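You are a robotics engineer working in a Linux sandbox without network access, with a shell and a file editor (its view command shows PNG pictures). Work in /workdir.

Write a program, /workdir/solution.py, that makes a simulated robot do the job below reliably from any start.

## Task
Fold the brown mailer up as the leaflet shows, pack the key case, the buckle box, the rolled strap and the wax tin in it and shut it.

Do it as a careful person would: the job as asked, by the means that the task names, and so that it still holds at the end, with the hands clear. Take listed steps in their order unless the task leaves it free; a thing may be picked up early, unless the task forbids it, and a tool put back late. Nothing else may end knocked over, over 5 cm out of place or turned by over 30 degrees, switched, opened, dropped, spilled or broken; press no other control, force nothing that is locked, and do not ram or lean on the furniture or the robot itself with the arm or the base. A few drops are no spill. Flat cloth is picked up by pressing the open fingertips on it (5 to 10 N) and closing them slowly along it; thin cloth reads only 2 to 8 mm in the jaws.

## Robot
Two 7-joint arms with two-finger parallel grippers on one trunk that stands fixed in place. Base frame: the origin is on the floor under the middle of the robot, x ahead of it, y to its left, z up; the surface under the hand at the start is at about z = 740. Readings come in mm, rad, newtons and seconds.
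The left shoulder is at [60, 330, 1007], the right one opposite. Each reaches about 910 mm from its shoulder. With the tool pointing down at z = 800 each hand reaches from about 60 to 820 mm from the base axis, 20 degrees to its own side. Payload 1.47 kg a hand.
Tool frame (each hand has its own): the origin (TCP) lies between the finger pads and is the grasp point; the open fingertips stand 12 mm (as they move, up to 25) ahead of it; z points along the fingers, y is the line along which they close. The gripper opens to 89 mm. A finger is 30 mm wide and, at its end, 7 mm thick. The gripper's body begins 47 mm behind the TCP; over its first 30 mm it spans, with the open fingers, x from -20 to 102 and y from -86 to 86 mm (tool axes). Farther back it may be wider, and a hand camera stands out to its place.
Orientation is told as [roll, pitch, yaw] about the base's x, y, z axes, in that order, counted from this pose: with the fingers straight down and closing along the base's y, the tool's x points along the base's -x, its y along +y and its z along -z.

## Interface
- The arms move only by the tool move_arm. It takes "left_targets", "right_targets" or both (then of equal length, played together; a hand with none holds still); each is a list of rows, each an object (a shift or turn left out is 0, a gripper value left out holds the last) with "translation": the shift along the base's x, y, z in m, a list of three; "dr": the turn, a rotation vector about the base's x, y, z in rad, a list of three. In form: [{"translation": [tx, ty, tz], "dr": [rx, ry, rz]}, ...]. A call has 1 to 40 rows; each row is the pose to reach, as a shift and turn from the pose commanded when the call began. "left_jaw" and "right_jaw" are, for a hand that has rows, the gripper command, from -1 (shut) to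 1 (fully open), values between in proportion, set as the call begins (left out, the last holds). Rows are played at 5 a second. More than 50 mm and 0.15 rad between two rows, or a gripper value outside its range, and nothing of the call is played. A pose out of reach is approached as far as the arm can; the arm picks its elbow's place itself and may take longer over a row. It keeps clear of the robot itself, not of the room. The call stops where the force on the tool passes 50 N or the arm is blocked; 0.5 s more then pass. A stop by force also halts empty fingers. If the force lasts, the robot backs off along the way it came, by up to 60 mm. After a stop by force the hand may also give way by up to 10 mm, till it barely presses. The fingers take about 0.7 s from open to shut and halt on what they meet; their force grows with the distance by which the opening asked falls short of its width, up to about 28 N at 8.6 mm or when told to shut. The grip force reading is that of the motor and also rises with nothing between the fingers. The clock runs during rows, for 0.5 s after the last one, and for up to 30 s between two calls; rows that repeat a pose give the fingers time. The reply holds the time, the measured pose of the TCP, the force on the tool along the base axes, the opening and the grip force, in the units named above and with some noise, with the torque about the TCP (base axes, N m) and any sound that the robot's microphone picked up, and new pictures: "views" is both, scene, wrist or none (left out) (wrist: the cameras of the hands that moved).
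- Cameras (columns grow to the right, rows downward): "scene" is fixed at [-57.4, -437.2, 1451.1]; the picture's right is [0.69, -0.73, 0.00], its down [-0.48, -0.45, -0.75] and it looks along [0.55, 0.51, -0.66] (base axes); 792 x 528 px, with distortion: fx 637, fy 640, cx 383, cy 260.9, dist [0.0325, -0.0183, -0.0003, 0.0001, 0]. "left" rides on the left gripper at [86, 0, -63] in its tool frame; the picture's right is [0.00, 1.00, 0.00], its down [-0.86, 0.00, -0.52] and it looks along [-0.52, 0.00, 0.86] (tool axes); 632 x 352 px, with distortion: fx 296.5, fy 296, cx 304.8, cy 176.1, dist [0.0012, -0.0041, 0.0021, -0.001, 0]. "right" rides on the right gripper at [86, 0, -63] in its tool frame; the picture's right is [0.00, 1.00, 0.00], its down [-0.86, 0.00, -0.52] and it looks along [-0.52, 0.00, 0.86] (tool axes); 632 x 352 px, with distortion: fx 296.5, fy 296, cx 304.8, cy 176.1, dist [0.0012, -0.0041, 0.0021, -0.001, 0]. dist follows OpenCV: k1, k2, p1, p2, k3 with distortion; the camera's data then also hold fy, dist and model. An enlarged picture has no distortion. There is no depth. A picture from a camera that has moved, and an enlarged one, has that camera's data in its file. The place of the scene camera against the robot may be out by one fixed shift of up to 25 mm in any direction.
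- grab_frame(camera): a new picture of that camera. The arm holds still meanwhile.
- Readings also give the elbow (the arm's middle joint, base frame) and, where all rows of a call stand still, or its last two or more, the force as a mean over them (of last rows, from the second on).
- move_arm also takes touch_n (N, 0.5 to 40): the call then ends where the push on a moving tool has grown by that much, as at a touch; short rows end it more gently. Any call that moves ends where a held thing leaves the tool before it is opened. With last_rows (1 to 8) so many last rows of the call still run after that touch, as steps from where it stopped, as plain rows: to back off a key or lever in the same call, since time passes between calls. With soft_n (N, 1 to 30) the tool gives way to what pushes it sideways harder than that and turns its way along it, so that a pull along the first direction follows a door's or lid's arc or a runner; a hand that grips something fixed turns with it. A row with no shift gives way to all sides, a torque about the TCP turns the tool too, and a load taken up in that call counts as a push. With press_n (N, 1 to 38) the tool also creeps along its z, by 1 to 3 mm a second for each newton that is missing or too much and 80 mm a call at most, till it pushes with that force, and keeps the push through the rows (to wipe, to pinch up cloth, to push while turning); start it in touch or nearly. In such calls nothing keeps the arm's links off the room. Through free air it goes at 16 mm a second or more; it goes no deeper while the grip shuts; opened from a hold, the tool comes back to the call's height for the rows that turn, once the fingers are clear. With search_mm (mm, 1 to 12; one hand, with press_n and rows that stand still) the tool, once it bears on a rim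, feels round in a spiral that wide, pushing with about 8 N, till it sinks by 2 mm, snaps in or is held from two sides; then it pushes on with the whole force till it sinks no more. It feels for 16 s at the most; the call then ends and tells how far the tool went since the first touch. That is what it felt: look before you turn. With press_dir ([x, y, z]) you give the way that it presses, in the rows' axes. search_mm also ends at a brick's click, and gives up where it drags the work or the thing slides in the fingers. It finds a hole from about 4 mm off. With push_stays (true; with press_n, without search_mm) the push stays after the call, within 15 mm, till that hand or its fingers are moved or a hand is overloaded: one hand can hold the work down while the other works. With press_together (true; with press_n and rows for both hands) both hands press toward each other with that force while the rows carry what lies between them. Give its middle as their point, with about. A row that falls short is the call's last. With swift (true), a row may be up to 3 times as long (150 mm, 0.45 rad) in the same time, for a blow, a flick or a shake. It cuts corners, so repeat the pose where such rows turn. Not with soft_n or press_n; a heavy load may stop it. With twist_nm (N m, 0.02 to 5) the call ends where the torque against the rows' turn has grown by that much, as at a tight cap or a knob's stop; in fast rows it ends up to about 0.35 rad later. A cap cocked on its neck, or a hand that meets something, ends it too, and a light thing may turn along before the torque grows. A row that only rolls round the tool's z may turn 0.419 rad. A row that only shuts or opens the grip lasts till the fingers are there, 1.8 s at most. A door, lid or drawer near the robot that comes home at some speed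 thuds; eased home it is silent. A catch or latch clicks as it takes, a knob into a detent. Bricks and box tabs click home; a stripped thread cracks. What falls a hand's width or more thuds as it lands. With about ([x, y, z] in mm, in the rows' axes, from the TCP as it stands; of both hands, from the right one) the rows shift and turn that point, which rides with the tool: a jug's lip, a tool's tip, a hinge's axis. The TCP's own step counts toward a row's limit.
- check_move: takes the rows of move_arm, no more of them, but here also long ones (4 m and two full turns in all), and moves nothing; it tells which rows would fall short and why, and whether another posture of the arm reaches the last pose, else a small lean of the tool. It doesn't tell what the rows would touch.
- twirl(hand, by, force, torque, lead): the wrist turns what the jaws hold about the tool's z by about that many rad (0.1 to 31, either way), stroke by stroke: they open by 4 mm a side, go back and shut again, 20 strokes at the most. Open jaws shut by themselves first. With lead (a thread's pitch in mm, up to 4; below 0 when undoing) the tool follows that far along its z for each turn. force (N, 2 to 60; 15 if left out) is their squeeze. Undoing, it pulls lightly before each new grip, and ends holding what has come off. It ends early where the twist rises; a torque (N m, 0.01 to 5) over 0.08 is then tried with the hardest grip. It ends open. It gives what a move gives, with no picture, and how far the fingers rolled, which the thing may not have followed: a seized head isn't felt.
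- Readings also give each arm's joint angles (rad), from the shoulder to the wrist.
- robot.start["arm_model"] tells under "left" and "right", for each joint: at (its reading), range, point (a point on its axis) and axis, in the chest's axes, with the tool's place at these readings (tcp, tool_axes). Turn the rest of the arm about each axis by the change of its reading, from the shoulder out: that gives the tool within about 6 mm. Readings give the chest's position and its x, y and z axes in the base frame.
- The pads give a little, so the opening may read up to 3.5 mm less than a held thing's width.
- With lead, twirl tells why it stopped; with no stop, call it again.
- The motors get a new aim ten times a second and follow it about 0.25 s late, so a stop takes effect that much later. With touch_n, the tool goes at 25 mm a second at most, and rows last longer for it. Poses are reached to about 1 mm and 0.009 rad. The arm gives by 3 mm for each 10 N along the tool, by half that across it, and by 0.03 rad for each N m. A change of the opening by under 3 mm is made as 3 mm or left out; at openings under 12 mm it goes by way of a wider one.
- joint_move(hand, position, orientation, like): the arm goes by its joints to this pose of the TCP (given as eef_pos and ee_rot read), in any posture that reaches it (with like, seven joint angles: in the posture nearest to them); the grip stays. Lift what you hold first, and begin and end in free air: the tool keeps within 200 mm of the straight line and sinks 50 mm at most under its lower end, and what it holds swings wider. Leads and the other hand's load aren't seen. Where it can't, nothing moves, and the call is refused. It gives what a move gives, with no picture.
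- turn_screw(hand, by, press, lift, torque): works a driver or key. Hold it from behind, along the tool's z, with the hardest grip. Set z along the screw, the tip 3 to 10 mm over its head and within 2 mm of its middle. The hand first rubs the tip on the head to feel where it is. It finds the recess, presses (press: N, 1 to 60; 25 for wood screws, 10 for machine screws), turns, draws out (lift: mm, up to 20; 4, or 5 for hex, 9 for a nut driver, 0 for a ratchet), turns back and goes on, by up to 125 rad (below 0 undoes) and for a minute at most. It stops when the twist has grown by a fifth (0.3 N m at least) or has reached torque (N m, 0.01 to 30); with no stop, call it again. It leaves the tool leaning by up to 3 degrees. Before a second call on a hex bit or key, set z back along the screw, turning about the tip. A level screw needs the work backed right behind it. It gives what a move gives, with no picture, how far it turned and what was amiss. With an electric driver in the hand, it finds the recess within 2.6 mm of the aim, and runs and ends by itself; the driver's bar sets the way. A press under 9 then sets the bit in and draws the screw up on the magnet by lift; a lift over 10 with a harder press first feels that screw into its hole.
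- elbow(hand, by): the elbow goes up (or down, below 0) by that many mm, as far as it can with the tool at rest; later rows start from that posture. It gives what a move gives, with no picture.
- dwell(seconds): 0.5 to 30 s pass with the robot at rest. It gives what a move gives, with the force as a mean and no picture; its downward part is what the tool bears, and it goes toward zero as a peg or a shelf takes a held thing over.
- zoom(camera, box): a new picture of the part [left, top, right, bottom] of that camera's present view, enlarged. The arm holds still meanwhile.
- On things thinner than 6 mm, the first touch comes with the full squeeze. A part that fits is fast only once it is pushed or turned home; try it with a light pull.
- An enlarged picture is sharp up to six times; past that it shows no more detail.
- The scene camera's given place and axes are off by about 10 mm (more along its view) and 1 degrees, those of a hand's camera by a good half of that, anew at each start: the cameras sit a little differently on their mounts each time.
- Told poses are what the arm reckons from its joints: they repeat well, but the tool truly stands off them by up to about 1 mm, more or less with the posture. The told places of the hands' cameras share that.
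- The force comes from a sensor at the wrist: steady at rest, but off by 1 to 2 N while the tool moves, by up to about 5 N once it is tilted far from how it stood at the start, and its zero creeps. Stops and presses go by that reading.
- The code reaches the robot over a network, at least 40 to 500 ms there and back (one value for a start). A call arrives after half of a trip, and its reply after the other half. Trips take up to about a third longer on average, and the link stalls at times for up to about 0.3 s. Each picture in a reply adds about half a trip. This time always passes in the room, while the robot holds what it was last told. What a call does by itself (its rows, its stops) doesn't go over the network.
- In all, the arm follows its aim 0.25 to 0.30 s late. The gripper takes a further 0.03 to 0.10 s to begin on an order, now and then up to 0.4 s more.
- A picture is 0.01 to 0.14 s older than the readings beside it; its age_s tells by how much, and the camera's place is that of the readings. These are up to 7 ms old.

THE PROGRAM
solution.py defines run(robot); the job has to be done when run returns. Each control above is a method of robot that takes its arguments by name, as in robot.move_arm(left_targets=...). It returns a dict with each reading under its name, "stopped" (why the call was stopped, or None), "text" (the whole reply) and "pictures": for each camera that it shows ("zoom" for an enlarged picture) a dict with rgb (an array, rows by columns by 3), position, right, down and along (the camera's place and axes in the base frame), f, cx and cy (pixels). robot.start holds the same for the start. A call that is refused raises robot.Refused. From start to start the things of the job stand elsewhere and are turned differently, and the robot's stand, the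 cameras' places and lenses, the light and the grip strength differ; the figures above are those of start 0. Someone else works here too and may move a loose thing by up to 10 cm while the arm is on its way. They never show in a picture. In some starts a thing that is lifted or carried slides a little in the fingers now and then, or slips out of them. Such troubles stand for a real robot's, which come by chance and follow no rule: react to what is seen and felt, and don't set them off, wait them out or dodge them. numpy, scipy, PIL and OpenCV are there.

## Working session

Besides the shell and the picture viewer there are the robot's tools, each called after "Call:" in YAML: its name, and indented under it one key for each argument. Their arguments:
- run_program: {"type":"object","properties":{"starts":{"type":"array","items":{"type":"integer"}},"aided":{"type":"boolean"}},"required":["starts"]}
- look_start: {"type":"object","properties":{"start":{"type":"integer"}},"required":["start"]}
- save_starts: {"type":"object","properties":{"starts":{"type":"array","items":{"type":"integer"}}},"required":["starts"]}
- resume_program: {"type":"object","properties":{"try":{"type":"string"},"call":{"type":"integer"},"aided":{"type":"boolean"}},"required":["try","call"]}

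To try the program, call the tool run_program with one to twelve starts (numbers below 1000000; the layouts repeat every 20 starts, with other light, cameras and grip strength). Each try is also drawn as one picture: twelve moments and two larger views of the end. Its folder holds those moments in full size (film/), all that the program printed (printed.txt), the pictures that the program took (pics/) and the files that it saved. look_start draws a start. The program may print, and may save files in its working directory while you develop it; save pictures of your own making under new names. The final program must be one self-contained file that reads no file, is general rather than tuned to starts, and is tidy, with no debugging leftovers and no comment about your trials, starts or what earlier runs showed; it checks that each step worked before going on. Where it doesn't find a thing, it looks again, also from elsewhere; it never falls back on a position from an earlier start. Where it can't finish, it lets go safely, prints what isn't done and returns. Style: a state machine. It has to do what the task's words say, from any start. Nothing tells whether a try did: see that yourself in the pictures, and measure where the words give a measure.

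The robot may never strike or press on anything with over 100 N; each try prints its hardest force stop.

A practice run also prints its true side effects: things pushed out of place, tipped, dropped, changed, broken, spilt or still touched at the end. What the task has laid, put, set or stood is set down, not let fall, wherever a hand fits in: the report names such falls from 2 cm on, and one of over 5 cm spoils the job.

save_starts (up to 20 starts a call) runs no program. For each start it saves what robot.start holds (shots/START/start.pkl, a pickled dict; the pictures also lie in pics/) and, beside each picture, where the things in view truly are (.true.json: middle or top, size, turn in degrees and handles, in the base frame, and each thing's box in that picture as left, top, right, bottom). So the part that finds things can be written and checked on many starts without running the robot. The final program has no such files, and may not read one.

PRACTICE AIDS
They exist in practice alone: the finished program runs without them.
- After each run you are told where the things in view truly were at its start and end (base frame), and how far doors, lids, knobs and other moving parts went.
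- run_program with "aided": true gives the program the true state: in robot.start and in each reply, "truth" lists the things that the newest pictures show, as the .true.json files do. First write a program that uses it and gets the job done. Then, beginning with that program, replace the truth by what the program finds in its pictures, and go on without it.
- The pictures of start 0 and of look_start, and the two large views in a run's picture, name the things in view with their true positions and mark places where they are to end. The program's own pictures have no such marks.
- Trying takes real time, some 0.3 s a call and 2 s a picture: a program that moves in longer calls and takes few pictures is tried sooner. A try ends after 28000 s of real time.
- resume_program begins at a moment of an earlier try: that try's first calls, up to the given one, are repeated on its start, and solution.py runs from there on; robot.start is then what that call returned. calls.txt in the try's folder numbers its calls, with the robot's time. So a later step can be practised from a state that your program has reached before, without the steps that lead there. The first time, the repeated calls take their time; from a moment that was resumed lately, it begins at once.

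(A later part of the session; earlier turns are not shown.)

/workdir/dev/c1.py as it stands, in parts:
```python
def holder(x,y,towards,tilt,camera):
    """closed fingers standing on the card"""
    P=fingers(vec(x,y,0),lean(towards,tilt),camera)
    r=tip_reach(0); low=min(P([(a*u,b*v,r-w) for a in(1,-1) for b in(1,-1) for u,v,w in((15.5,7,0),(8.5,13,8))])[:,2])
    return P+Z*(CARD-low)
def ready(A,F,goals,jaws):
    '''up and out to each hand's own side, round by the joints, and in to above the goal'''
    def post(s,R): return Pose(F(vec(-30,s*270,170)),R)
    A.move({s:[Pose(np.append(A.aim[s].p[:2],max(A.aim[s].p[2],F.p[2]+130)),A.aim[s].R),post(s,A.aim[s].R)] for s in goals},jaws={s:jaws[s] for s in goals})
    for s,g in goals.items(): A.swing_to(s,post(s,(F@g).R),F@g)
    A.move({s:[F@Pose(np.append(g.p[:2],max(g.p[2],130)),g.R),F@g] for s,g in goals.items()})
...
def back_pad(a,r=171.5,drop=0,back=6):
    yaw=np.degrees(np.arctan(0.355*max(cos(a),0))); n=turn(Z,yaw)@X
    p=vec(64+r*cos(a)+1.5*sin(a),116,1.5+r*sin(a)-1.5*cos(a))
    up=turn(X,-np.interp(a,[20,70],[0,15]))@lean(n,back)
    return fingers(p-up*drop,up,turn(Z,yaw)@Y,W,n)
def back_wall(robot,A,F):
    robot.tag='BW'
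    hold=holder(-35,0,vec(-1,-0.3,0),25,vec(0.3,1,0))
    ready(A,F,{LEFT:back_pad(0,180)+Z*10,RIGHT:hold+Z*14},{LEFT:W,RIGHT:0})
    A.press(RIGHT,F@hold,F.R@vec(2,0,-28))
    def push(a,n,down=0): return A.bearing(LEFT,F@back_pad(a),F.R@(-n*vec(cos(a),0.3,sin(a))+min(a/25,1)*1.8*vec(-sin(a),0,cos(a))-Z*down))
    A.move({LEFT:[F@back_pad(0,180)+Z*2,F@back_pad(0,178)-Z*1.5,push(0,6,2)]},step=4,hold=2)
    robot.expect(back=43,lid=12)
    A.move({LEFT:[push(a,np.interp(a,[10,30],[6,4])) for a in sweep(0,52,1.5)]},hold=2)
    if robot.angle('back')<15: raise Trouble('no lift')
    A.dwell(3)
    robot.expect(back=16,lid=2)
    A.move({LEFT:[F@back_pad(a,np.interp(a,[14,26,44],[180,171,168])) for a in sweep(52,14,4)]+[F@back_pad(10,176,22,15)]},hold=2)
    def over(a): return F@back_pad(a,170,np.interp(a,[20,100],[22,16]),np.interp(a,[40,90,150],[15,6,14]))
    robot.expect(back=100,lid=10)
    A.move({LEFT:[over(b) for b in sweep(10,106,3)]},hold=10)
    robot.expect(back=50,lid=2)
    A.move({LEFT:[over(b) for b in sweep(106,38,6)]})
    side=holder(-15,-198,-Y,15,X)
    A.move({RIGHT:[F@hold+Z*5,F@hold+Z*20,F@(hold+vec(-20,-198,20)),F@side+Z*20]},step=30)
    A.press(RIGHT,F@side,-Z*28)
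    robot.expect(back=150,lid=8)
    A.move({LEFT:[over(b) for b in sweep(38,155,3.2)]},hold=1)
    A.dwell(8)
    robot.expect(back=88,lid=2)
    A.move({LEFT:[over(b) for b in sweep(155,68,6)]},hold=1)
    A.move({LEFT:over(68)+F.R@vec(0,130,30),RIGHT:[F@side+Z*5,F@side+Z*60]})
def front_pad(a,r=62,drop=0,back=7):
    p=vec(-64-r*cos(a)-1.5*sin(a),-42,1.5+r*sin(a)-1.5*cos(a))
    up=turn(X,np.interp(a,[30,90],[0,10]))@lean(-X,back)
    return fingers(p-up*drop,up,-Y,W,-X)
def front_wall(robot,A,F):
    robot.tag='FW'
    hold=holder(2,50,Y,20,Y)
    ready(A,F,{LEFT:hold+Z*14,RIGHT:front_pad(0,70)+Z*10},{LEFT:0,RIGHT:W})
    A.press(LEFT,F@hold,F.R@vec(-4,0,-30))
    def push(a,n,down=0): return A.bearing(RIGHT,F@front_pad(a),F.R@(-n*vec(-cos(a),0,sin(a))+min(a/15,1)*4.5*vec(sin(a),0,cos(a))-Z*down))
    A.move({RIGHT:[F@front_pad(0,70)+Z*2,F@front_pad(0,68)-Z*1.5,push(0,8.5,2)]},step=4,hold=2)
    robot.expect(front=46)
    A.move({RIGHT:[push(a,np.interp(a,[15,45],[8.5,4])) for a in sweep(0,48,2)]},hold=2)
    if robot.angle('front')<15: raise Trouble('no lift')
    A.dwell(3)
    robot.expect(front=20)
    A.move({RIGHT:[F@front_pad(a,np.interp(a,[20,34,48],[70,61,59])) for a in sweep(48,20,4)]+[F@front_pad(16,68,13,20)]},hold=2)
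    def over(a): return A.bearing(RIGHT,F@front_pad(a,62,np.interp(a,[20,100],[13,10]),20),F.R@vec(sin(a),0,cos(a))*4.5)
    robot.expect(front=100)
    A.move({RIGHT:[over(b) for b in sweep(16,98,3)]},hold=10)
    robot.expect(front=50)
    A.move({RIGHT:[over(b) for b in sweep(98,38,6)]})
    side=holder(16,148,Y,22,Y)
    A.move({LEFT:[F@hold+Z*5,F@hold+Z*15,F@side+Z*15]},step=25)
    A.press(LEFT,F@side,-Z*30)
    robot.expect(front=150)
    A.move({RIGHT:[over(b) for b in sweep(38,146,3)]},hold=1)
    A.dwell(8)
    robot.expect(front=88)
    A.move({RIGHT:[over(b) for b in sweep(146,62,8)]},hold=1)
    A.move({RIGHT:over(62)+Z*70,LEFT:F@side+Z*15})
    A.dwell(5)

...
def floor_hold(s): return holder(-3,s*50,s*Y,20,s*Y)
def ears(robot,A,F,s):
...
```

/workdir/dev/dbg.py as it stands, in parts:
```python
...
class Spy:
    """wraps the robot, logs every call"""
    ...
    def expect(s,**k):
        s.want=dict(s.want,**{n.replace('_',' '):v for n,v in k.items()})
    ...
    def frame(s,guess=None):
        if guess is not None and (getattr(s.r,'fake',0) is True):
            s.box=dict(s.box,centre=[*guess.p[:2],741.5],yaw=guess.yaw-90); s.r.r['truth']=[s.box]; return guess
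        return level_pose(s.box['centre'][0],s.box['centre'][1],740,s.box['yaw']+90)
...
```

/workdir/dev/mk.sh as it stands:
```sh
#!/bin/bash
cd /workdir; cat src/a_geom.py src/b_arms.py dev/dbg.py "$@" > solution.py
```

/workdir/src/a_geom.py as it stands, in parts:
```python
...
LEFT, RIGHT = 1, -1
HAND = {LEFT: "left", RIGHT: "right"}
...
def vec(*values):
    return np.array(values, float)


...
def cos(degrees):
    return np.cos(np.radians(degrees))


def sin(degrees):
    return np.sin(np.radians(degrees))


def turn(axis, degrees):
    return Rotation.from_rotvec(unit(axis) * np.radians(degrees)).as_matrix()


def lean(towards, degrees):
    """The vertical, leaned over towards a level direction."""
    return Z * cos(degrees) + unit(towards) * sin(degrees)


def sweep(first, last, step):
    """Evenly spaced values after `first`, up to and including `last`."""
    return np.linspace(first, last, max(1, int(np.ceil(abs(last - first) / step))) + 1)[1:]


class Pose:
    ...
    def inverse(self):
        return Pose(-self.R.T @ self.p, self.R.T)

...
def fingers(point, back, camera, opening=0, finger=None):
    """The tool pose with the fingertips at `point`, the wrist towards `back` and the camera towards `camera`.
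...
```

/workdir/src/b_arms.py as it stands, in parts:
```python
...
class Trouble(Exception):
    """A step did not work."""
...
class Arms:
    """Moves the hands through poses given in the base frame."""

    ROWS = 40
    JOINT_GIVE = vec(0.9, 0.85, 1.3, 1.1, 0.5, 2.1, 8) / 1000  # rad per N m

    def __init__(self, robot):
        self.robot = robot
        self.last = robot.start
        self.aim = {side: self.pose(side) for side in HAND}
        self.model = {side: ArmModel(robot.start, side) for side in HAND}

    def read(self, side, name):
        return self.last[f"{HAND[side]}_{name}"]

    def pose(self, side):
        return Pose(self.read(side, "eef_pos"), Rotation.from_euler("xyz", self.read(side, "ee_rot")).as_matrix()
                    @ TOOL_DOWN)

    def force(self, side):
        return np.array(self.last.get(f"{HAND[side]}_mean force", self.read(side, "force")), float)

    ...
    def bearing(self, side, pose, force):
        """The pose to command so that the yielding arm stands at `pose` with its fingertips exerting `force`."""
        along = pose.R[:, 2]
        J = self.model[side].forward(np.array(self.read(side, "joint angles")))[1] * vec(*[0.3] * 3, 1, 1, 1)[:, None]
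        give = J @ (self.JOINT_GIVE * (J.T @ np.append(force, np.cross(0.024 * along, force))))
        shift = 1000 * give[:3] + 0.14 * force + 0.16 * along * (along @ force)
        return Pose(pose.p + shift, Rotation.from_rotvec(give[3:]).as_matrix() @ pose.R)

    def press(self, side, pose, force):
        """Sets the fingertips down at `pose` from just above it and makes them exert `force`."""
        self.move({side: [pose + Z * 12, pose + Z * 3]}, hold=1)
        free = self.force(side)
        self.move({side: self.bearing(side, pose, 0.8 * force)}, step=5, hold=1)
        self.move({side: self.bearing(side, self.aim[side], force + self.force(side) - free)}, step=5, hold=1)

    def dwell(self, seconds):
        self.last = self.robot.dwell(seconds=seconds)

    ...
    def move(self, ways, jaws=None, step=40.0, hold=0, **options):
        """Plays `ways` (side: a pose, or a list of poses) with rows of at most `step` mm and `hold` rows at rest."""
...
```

```bash
cd /workdir; python3 - <<'EOF'
s=open('src/b_arms.py').read()
s=s.replace("vec(0.9, 0.85, 1.3, 1.1, 0.5, 2.1, 8)","vec(0.9, 0.85, 1.45, 1.3, 0.5, 1.5, 4)")
open('src/b_arms.py','w').write(s)
s=open('dev/c1.py').read()
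s=s.replace("W=60\n","""def pry(robot,A,side,pose,inward,along,grip,resist,last,step,ease=1.0):
    '''friction lift: pose(a), inward(a) = direction of the grip force, along(a) = way the edge goes'''
    start=pose(0); off=-inward(0)*8
    A.move({side:[start+off+Z*10,start+off+Z*2]},step=8,hold=1); free=A.force(side)
    extra=0
    def push(a,down=0): return A.bearing(side,pose(a),(grip*np.interp(a,[18,40],[1,ease])+extra)*inward(a)+resist*min(a/15,1)*along(a)-Z*down)
    A.move({side:[start+off*.7-Z*1.5,push(0,2.5),push(step/2)]},step=4,hold=2)
    extra=float(np.clip(grip+(A.force(side)-free)@inward(0),-3,6)); print('extra',round(extra,1))
    A.move({side:[push(a) for a in sweep(0,last,step)]},hold=2)
    f=free-A.force(side); print('grip %.1f lift %.1f'%(f@inward(last),f@along(last)))
    if f@inward(last)<1.5 and getattr(robot.r,'fake',0) is not True: raise Trouble('no lift')
W=60
""")
a=s.index("    def push(a,n,down=0): return A.bearing(LEFT"); b=s.index("    A.dwell(3)\n    robot.expect(back=16")
s=s[:a]+"""    pry(robot,A,LEFT,lambda a:F@back_pad(a,171),lambda a:-F.R@vec(cos(a),0.3,sin(a)),lambda a:F.R@vec(-sin(a),0,cos(a)),6,1.5,52,1.5,0.75)
    robot.expect(back=43,lid=12)
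"""+s[b:]
a=s.index("    def push(a,n,down=0): return A.bearing(RIGHT"); b=s.index("    A.dwell(3)\n    robot.expect(front=20")
s=s[:a]+"""    pry(robot,A,RIGHT,lambda a:F@front_pad(a),lambda a:F.R@vec(cos(a),0,-sin(a)),lambda a:F.R@vec(sin(a),0,cos(a)),13,4,48,2)
    robot.expect(front=46)
"""+s[b:]
s=s.replace("F.R@vec(-4,0,-30)","F.R@vec(-6,0,-32)")
s=s.replace("""    robot.expect(back=150,lid=8)
    A.move({LEFT:[over(b) for b in sweep(38,155,3.2)]},hold=1)""","""    robot.expect(back=133,lid=8)
    A.move({LEFT:[over(b) for b in sweep(38,138,3.2)]},hold=1)""").replace("sweep(155,68,6)","sweep(138,60,6)").replace("over(68)","over(60)").replace("expect(back=88,lid=2)","expect(back=76,lid=2)")
s+='''
def side_wall(robot,A,F,s):
    robot.tag='side'; n=HAND[s]; out=s*Y
    def ex(o,t=0,i=0): robot.expect(**{n+'_outer':o,n+'_top':t,n+'_inner':i})
    def rim(a): return F@fingers(vec(-60-15.5,s*(103+102*cos(a)),102*sin(a)),Z,-X)
    near=holder(-3,s*45,-out,22,-out)
    A.move({-s:[A.aim[-s]+Z*0,F@floor_hold(-s)+Z*15,F@near+Z*15]},step=25)
    ready(A,F,{s:F.inverse()@rim(0)+vec(-8,0,12)},{s:0})
    A.press(-s,F@near,F.R@vec(-3,0,-32))
    pry(robot,A,s,rim,lambda a:F.R@X,lambda a:F.R@vec(0,-s*sin(a),cos(a)),6.5,1.5,42,1.5)
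    ex(40); A.dwell(3); ex(16)
    A.move({s:[A.bearing(s,rim(a),F.R@X*np.interp(a,[18,30],[0,5])) for a in sweep(42,18,4)]+[rim(18)-F.R@X*10]})
    def back(a,r): return F@fingers(vec(-8,s*(103+r*cos(a)+10*sin(a)),r*sin(a)-10*cos(a)),turn(Y,-8)@lean(out,35),-X)
    A.move({s:[rim(18)+F.R@vec(-10,s*60,0),back(11,150)],-s:[F@near+Z*10,F@floor_hold(-s)+Z*14]},step=25)
    A.press(-s,F@floor_hold(-s),-Z*25)
    ex(88)
    A.move({s:[back(11,118)]+[back(a,118) for a in sweep(11,88,4)]},step=15,hold=1)
'''
open('dev/c1.py','w').write(s)
EOF
cat > dev/t8.py <<'EOF'
def run(robot):
    robot=Spy(robot); A=Arms(robot); F=robot.frame()
    back_wall(robot,A,robot.frame())
    front_wall(robot,A,robot.frame())
    ears(robot,A,robot.frame(),LEFT)
    ears(robot,A,robot.frame(),RIGHT)
    side_wall(robot,A,robot.frame(),RIGHT)
EOF
dev/mk.sh dev/c1.py dev/t8.py; Q=R python3 dev/fake.py 11 030 6 | grep -v "BW\|FW"
```

```text
0 t16  L[-0 -0 0]w0 R[-0 0 0]w0 (427,232,0) 18/0 
extra 6.0
grip 0.0 lift 0.0
extra 6.0
grip 0.0 lift 0.0
extra 6.0
grip 0.0 lift 0.0
left min [-0.6, -0.8, -0.4, 1.7, -0.1, 0.3, -0.1] max [0.2, 0.6, 0.1, 3.0, 1.7, 1.3, 2.1]
right min [-0.5, 0.0, -0.4, 1.3, -0.6, -0.0, -3.1] max [1.5, 0.8, 1.1, 2.4, 1.1, 1.1, 2.6]
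t 329
54 ears L.rib/l front ear -1@33
57 ears L.rib/l back ear 1@6
58 ears L.rib/l back ear -4@3; L.inlink/l front ear 0@27
68 ears R.rib/r front ear -0@33
71 ears R.rib/r back ear 1@6
72 ears R.rib/r back ear -4@3; R.inlink/r front ear 0@27
75 side L.camera/l back ear 1@5; L.camera/l front ear 1@5
87 side L.camera/l back ear 0@4; L.camera/l front ear 1@4
91 side R.rib/r inner -1@20
r 0  start [0.7, 0.8, 0.1, 1.3, -0.1, 1.0, 0.4]
r 47 ears move_ [1.0, 0.0, -0.4, 2.3, -0.0, 0.4, 1.9]
r 49 ears joint [0.4, 0.2, 0.1, 2.0, 0.4, 0.9, 1.5]
r 50 ears move_ [0.7, 0.7, 0.2, 1.7, 0.3, 0.6, 1.8]
r 61 ears move_ [0.4, 0.2, 0.1, 2.0, 0.4, 0.9, 1.5]
r 64 ears move_ [0.6, 0.4, 0.2, 2.2, 1.0, 0.5, 1.1]
r 71 ears move_ [0.5, 0.8, 0.0, 1.5, 0.7, 0.8, 1.3]
r 72 ears move_ [0.8, 0.6, 0.1, 1.9, 1.1, 0.2, 1.7]
r 74 ears move_ [0.5, 0.6, 0.1, 1.8, 0.9, 0.7, 1.2]
r 76 side move_ [0.4, 0.2, -0.0, 2.1, 0.8, 0.9, 1.3]
r 77 side joint [0.3, 0.2, 0.4, 2.0, -0.1, 1.0, -2.8]
r 78 side move_ [0.4, 0.4, 0.4, 2.2, -0.3, 0.6, -2.5]
r 87 side move_ [-0.5, 0.8, 1.0, 2.2, -0.1, 0.4, -3.1]
```

```bash
cd /workdir; python3 - <<'EOF'
s=open('dev/c1.py').read()
s=s[:s.index("def side_wall")]
s+='''def side_wall(robot,A,F,s):
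    robot.tag='side'; n=HAND[s]; out=s*Y
    def ex(o,t=0,i=0): robot.expect(**{n+'_outer':o,n+'_top':t,n+'_inner':i})
    def rim(a): return F@fingers(vec(-60-15.5,s*(103+102*cos(a)),102*sin(a)),Z,X)
    near=holder(-3,s*45,-out,18,-out)
    A.move({-s:[F@floor_hold(-s)+Z*15,F@near+Z*15]},step=25)
    ready(A,F,{s:F.inverse()@rim(0)+vec(-8,0,12)},{s:0})
    A.press(-s,F@near,F.R@vec(-3,0,-32))
    pry(robot,A,s,rim,lambda a:F.R@X,lambda a:F.R@vec(0,-s*sin(a),cos(a)),6.5,1.5,42,1.5)
    ex(40); A.dwell(3); ex(16)
    A.move({s:[A.bearing(s,rim(a),F.R@X*np.interp(a,[18,30],[0,5])) for a in sweep(42,18,4)]+[rim(18)-F.R@X*10]})
    def hand(u,z,tilt,w,finger,pitch=23): return F@fingers(vec(-14,s*u,z),turn(X,-s*tilt)@lean(-X,pitch),X,w,finger)
    def lift(a,r=113,w=0): return hand(103+r*cos(a)+9*sin(a)+4,1.5+r*sin(a)-9*cos(a),35,w,-out,np.interp(a,[20,70],[0,23]))
    A.move({s:[rim(18)+F.R@vec(-10,s*60,0),lift(11,150)],-s:[F@near+Z*10,F@floor_hold(-s)+Z*14]},step=25)
    A.press(-s,F@floor_hold(-s),-Z*25)
    ex(88); robot.expect(**{n+'_front_ear':90,n+'_back_ear':90})
    A.move({s:[lift(11)]+[lift(a) for a in sweep(11,88,4)]},step=15,hold=1)
    def roll(f): return hand(101-44*sin(f)+np.interp(f,[0,90],[13,0]),67+44*cos(f)+np.interp(f,[0,90],[0,7]),np.interp(f,[0,90],[35,30]),56,-out)
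    A.move({s:lift(88,w=56)},jaws={s:56},hold=1)
    ex(90,60,30)
    A.move({s:[roll(f) for f in sweep(0,90,5)]},hold=2)
    for (tilt,w,z,t,i) in ((18,48,40,70,38),(8,40,34,75,53),(0,30,28,80,68),(0,20,22,86,80),(0,0,22,90,90)):
        ex(90,t,i)
        A.move({s:hand(105 if w else 99.5,z,tilt,w,out)},jaws={s:w},step=4,hold=3)
    A.dwell(1)
    A.move({s:hand(99.5+12,22,0,24,out)},jaws={s:24},hold=2)
    A.move({s:hand(99.5+12,22,0,24,out)+Z*70})
    robot.grab_frame(camera=n)
'''
open('dev/c1.py','w').write(s)
EOF
dev/mk.sh dev/c1.py dev/t8.py; Q=R python3 dev/fake.py 11 030 6 | grep -v "BW\|FW\|ears"; python3 dev/view.py run=f views=front,side s=1.3 at=0,-40,90 S=340 91 93 94 96 98
```

```text
0 t16  L[-0 -0 0]w0 R[-0 0 0]w0 (427,232,0) 18/0 
extra 6.0
grip 0.0 lift 0.0
extra 6.0
grip 0.0 lift 0.0
extra 6.0
grip 0.0 lift 0.0
left min [-0.6, -0.8, -0.4, 1.7, -0.1, 0.3, -0.1] max [0.2, 0.6, 0.1, 3.0, 1.7, 1.3, 2.1]
right min [0.2, 0.0, -0.9, 1.3, -0.6, -0.1, -0.9] max [1.7, 0.8, 0.5, 2.4, 1.4, 1.1, 2.6]
t 347
91 side R.rib/r inner -0@20
93 side R.rib/r inner -2@4
94 side R.rib/r inner -1@3
95 side R.rib/r inner -1@3
96 side R.rib/r inner -2@2; R.inlink/r outer 2@2; R.inlink/r top 2@2
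97 side R.rib/r inner -0@2; R.inlink/r outer 0@1; R.inlink/r top 0@1
98 side R.inlink/r outer -4@1; R.inlink/r top -4@1; R.rib/r inner -3@2; R.inlink/r inner -3@2; R.inlink/r front ear -2@1; R.link/r outer -1@1; R.link/r top -1@1
r 0  start [0.7, 0.8, 0.1, 1.3, -0.1, 1.0, 0.4]
r 76 side move_ [0.4, 0.2, -0.0, 2.1, 0.8, 0.9, 1.3]
r 77 side joint [0.7, 0.2, -0.1, 2.0, 0.0, 1.0, 0.3]
r 78 side move_ [0.8, 0.4, 0.0, 2.2, -0.0, 0.6, 0.5]
r 87 side move_ [0.2, 0.5, 0.3, 2.0, 0.8, 0.7, -0.5]
r 91 side move_ [0.4, 0.3, 0.5, 2.2, 1.3, 0.1, -0.6]
r 94 side move_ [1.2, 0.5, -0.2, 2.1, 0.8, 0.1, 0.0]
r 96 side move_ [1.6, 0.7, -0.7, 2.0, 0.4, 0.3, 0.4]
91 side {'back': 76.0, 'right outer': 88.0, 'front': 88.0, 'right back ear': 90.0, 'right front ear': 90.0, 'left back ear': 80.0, 'left front ear': 80.0}
   L tip [-3.  50.   8.3] [(0.1, 'plate-1', 'floor'), (0.1, 'plate1', 'floor'), (3.0, 'plate-1', 'table'), (3.0, 'plate1', 'table')]
   R tip [ -14.  -119.9  114.1] [(2.8, 'plate-1', 'right inner'), (3.0, 'rib-1', 'right inner')]
   gap (np.float64(140.8), 'blackbox', 'plate-1')
93 side {'back': 76.0, 'right outer': 90.0, 'front': 88.0, 'right back ear': 90.0, 'right front ear': 90.0, 'right top': 60.0, 'right inner': 30.0, 'left back ear': 80.0, 'left front ear': 80.0}
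   L tip [-3.  50.   8.3] [(0.1, 'plate-1', 'floor'), (0.1, 'plate1', 'floor'), (3.0, 'plate-1', 'table'), (3.0, 'plate1', 'table')]
   R tip [-14.  -81.2  60. ] [(-0.8, 'plate1', 'right outer'), (0.3, 'plate-1', 'right inner'), (1.7, 'plate1', 'right front ear')]
   gap (np.float64(86.3), 'blackbox', 'link-1')
94 side {'back': 76.0, 'right outer': 90.0, 'front': 88.0, 'right back ear': 90.0, 'right front ear': 90.0, 'right top': 70.0, 'right inner': 38.0, 'left back ear': 80.0, 'left front ear': 80.0}
   L tip [-3.  50.   8.3] [(0.1, 'plate-1', 'floor'), (0.1, 'plate1', 'floor'), (3.0, 'plate-1', 'table'), (3.0, 'plate1', 'table')]
   R tip [-14.  -82.2  47.4] [(-3.1, 'plate-1', 'right inner'), (-0.7, 'plate1', 'right outer'), (1.9, 'plate1', 'right front ear')]
   gap (np.float64(66.3), 'blackbox', 'link-1')
96 side {'back': 76.0, 'right outer': 90.0, 'front': 88.0, 'right back ear': 90.0, 'right front ear': 90.0, 'right top': 80.0, 'right inner': 68.0, 'left back ear': 80.0, 'left front ear': 80.0}
   L tip [-3.  50.   8.3] [(0.1, 'plate-1', 'floor'), (0.1, 'plate1', 'floor'), (3.0, 'plate-1', 'table'), (3.0, 'plate1', 'table')]
   R tip [-14. -90.  28.] [(-3.9, 'plate-1', 'right inner'), (0.5, 'plate1', 'right outer'), (0.5, 'plate1', 'right top'), (2.4, 'inlink1', 'right outer'), (2.4, 'inlink1', 'right top'), (3.5, 'plate1', 'right front ear')]
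   gap (np.float64(55.7), 'blackbox', 'knuck-1')
98 side {'back': 76.0, 'right outer': 90.0, 'front': 88.0, 'right back ear': 90.0, 'right front ear': 90.0, 'right top': 90.0, 'right inner': 90.0, 'left back ear': 80.0, 'left front ear': 80.0}
   L tip [-3.  50.   8.3] [(0.1, 'plate-1', 'floor'), (0.1, 'plate1', 'floor'), (3.0, 'plate-1', 'table'), (3.0, 'plate1', 'table')]
   R tip [-14.  -99.5  22. ] [(-5.0, 'plate-1', 'right inner'), (-5.0, 'plate1', 'right outer'), (-3.0, 'plate-1', 'right top'), (-2.9, 'plate1', 'right top'), (-2.6, 'inlink-1', 'right inner'), (-2.6, 'inlink-1', 'right top'), (-2.6, 'inlink1', 'right outer')]
   gap (np.float64(80.9), 'blackbox', 'body')
```

View /workdir/pics/v.png

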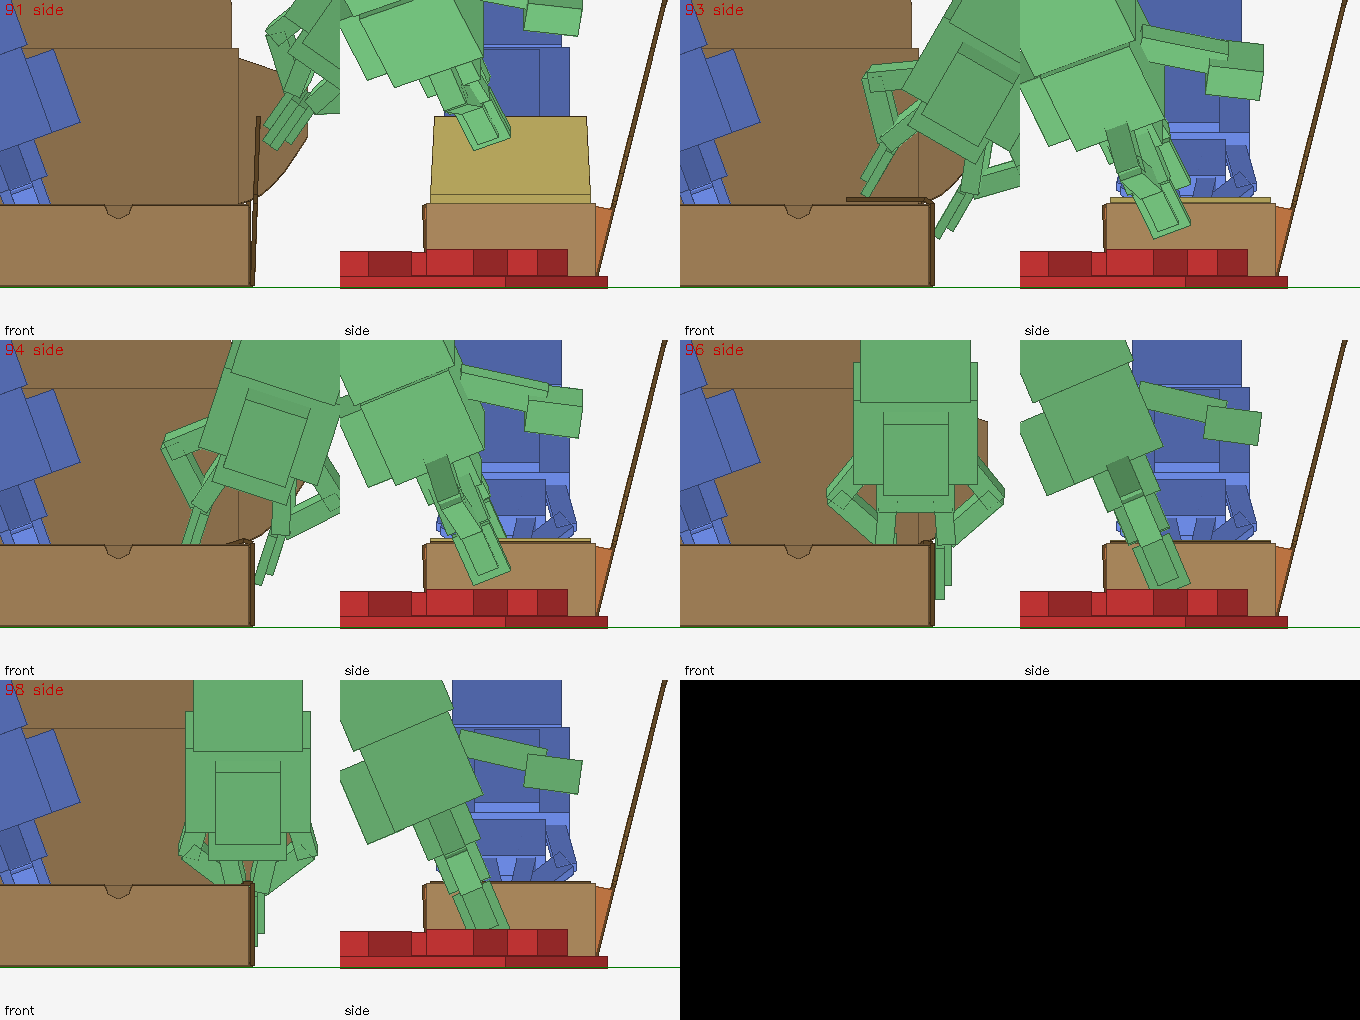

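```bash
cd /workdir; ls; ls dev src; wc -l src/* dev/*.py; cat src/a_geom.py
```

```text
dev
fake
pics
runs
shots
solution.py
src
start0
dev:
c1.py
comp.py
dbg.py
fake.py
gv.py
jl.py
lib0.py
mk.sh
ortho.py
over.py
t1.py
t2.py
t3.py
t4.py
t5.py
t6.py
t7.py
t8.py
t9.py
tip.py
view.py

src:
a_geom.py
b_arms.py
  141 src/a_geom.py
  145 src/b_arms.py
  140 dev/c1.py
   26 dev/comp.py
   59 dev/dbg.py
   92 dev/fake.py
   18 dev/gv.py
    6 dev/jl.py
  130 dev/lib0.py
   25 dev/ortho.py
   21 dev/over.py
   18 dev/t1.py
   16 dev/t2.py
   27 dev/t3.py
   25 dev/t4.py
   37 dev/t5.py
   22 dev/t6.py
   26 dev/t7.py
    7 dev/t8.py
    9 dev/t9.py
    8 dev/tip.py
   99 dev/view.py
 1097 total
import cv2
import numpy as np
from scipy.spatial.transform import Rotation

# ---------------------------------------------------------------- geometry
# Lengths are in mm and angles in degrees unless a name says otherwise.

X, Y, Z = np.eye(3)
LEFT, RIGHT = 1, -1
HAND = {LEFT: "left", RIGHT: "right"}
TOOL_DOWN = np.diag([-1.0, 1.0, -1.0])


def vec(*values):
    return np.array(values, float)


def unit(v):
    return np.asarray(v, float) / np.linalg.norm(v)


def cos(degrees):
    return np.cos(np.radians(degrees))


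def sin(degrees):
    return np.sin(np.radians(degrees))


def turn(axis, degrees):
    return Rotation.from_rotvec(unit(axis) * np.radians(degrees)).as_matrix()


def lean(towards, degrees):
    """The vertical, leaned over towards a level direction."""
    return Z * cos(degrees) + unit(towards) * sin(degrees)


def sweep(first, last, step):
    """Evenly spaced values after `first`, up to and including `last`."""
    return np.linspace(first, last, max(1, int(np.ceil(abs(last - first) / step))) + 1)[1:]


class Pose:
    """A rigid transform."""

    def __init__(self, p=(0, 0, 0), R=np.eye(3)):
        self.p, self.R = np.array(p, float), R

    def __matmul__(self, other):
        return Pose(self.p + self.R @ other.p, self.R @ other.R)

    def __call__(self, points):
        return np.asarray(points, float) @ self.R.T + self.p

    def __add__(self, shift):
        return Pose(self.p + shift, self.R)

    def __sub__(self, shift):
        return Pose(self.p - shift, self.R)

    def inverse(self):
        return Pose(-self.R.T @ self.p, self.R.T)

    def towards(self, other, part):
        R = Rotation.from_rotvec(part * Rotation.from_matrix(other.R @ self.R.T).as_rotvec()).as_matrix()
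        return Pose(self.p + part * (other.p - self.p), R @ self.R)

    @property
    def yaw(self):
        return np.degrees(np.arctan2(self.R[1, 0], self.R[0, 0]))


def level_pose(x, y, z, yaw):
    return Pose((x, y, z), turn(Z, yaw))


def tip_reach(opening):
    """How far the fingertips stand ahead of the TCP."""
    return np.interp(opening, [0, 20, 30, 45, 60, 70, 80, 89], [24.6, 25.4, 25.1, 23.7, 21.2, 18.9, 15.8, 12.2])


def fingers(point, back, camera, opening=0, finger=None):
    """The tool pose with the fingertips at `point`, the wrist towards `back` and the camera towards `camera`.

    `point` is midway between the tips or, where `finger` gives a direction, the inner edge of the tip on that side.
    """
    z = -unit(back)
    x = unit(camera - (camera @ z) * z)
    y = np.cross(z, x)
    across = 0 if finger is None else np.sign(finger @ y) * opening / 2
    return Pose(point - y * across - z * tip_reach(opening), np.column_stack([x, y, z]))


# ---------------------------------------------------------------- the mailer
# Its frame lies on the table under the middle of its floor, X towards the lid and Y to the left.

CARD = 3.0


def both_sides(half):
    return half + [(x, -y) for x, y in reversed(half)]


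def blank_panels():
    """name: (parent, outward direction, distance of the crease from the middle, outline in the flat blank)"""
    panels = {
        "floor": (None, None, 0, both_sides([(-64, 103), (64, 103)])),
        "front": ("floor", -X, 64, both_sides([(-64, 99.7), (-126, 99.7), (-126, 10.5), (-119, 7.8), (-115.5, 1)])),
        "back": ("floor", X, 64, both_sides([(64, 99.7), (127, 99.7)])),
        "lid": ("back", X, 127, both_sides([(127, 92), (252, 92)])),
        "tuck": ("lid", X, 252, both_sides([(252, 87), (286, 87), (294.5, 85.3), (301.5, 80.5), (306.3, 73.5),
                                            (308, 65)])),
    }
    ear = [(66.5, 100), (66.5, 156), (70, 159.5), (108.5, 159.5), (122, 134), (124, 100)]
    wing = [(128.5, 92), (131, 100), (135.5, 109), (143, 118), (153, 127), (166, 135.5), (182, 145.5),
            (225, 145.5), (244, 92)]
    for side, name in HAND.items():
        def flap(parent, crease, outline, way=1):
            return parent, side * Y, crease, [(x * way, y * side) for x, y in outline]
        panels[name + " front ear"] = flap("front", 100, ear, -1)
        panels[name + " back ear"] = flap("back", 100, ear)
        panels[name + " wing"] = flap("lid", 92, wing)
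        panels[name + " outer"] = flap("floor", 103, [(-65, 103), (-65, 166), (65, 166), (65, 103)])
        panels[name + " top"] = flap(name + " outer", 166, [(-61.5, 166), (-61.5, 173), (61.5, 173), (61.5, 166)])
        panels[name + " inner"] = flap(name + " top", 173, [(-61.5, 173), (-58.5, 233.3), (58.5, 233.3), (61.5, 173)])
    return panels


PANELS = blank_panels()


def folded(name, angles):
    """Where a panel's points go, from their place in the flat blank, with the creases at these angles."""
    parent, outward, crease, _ = PANELS[name]
    if parent is None:
        return Pose()
    R = turn(np.cross(outward, Z), angles.get(name, 0.0))
    pivot = outward * crease + Z * CARD / 2
    return folded(parent, angles) @ Pose(pivot - R @ pivot, R)
```

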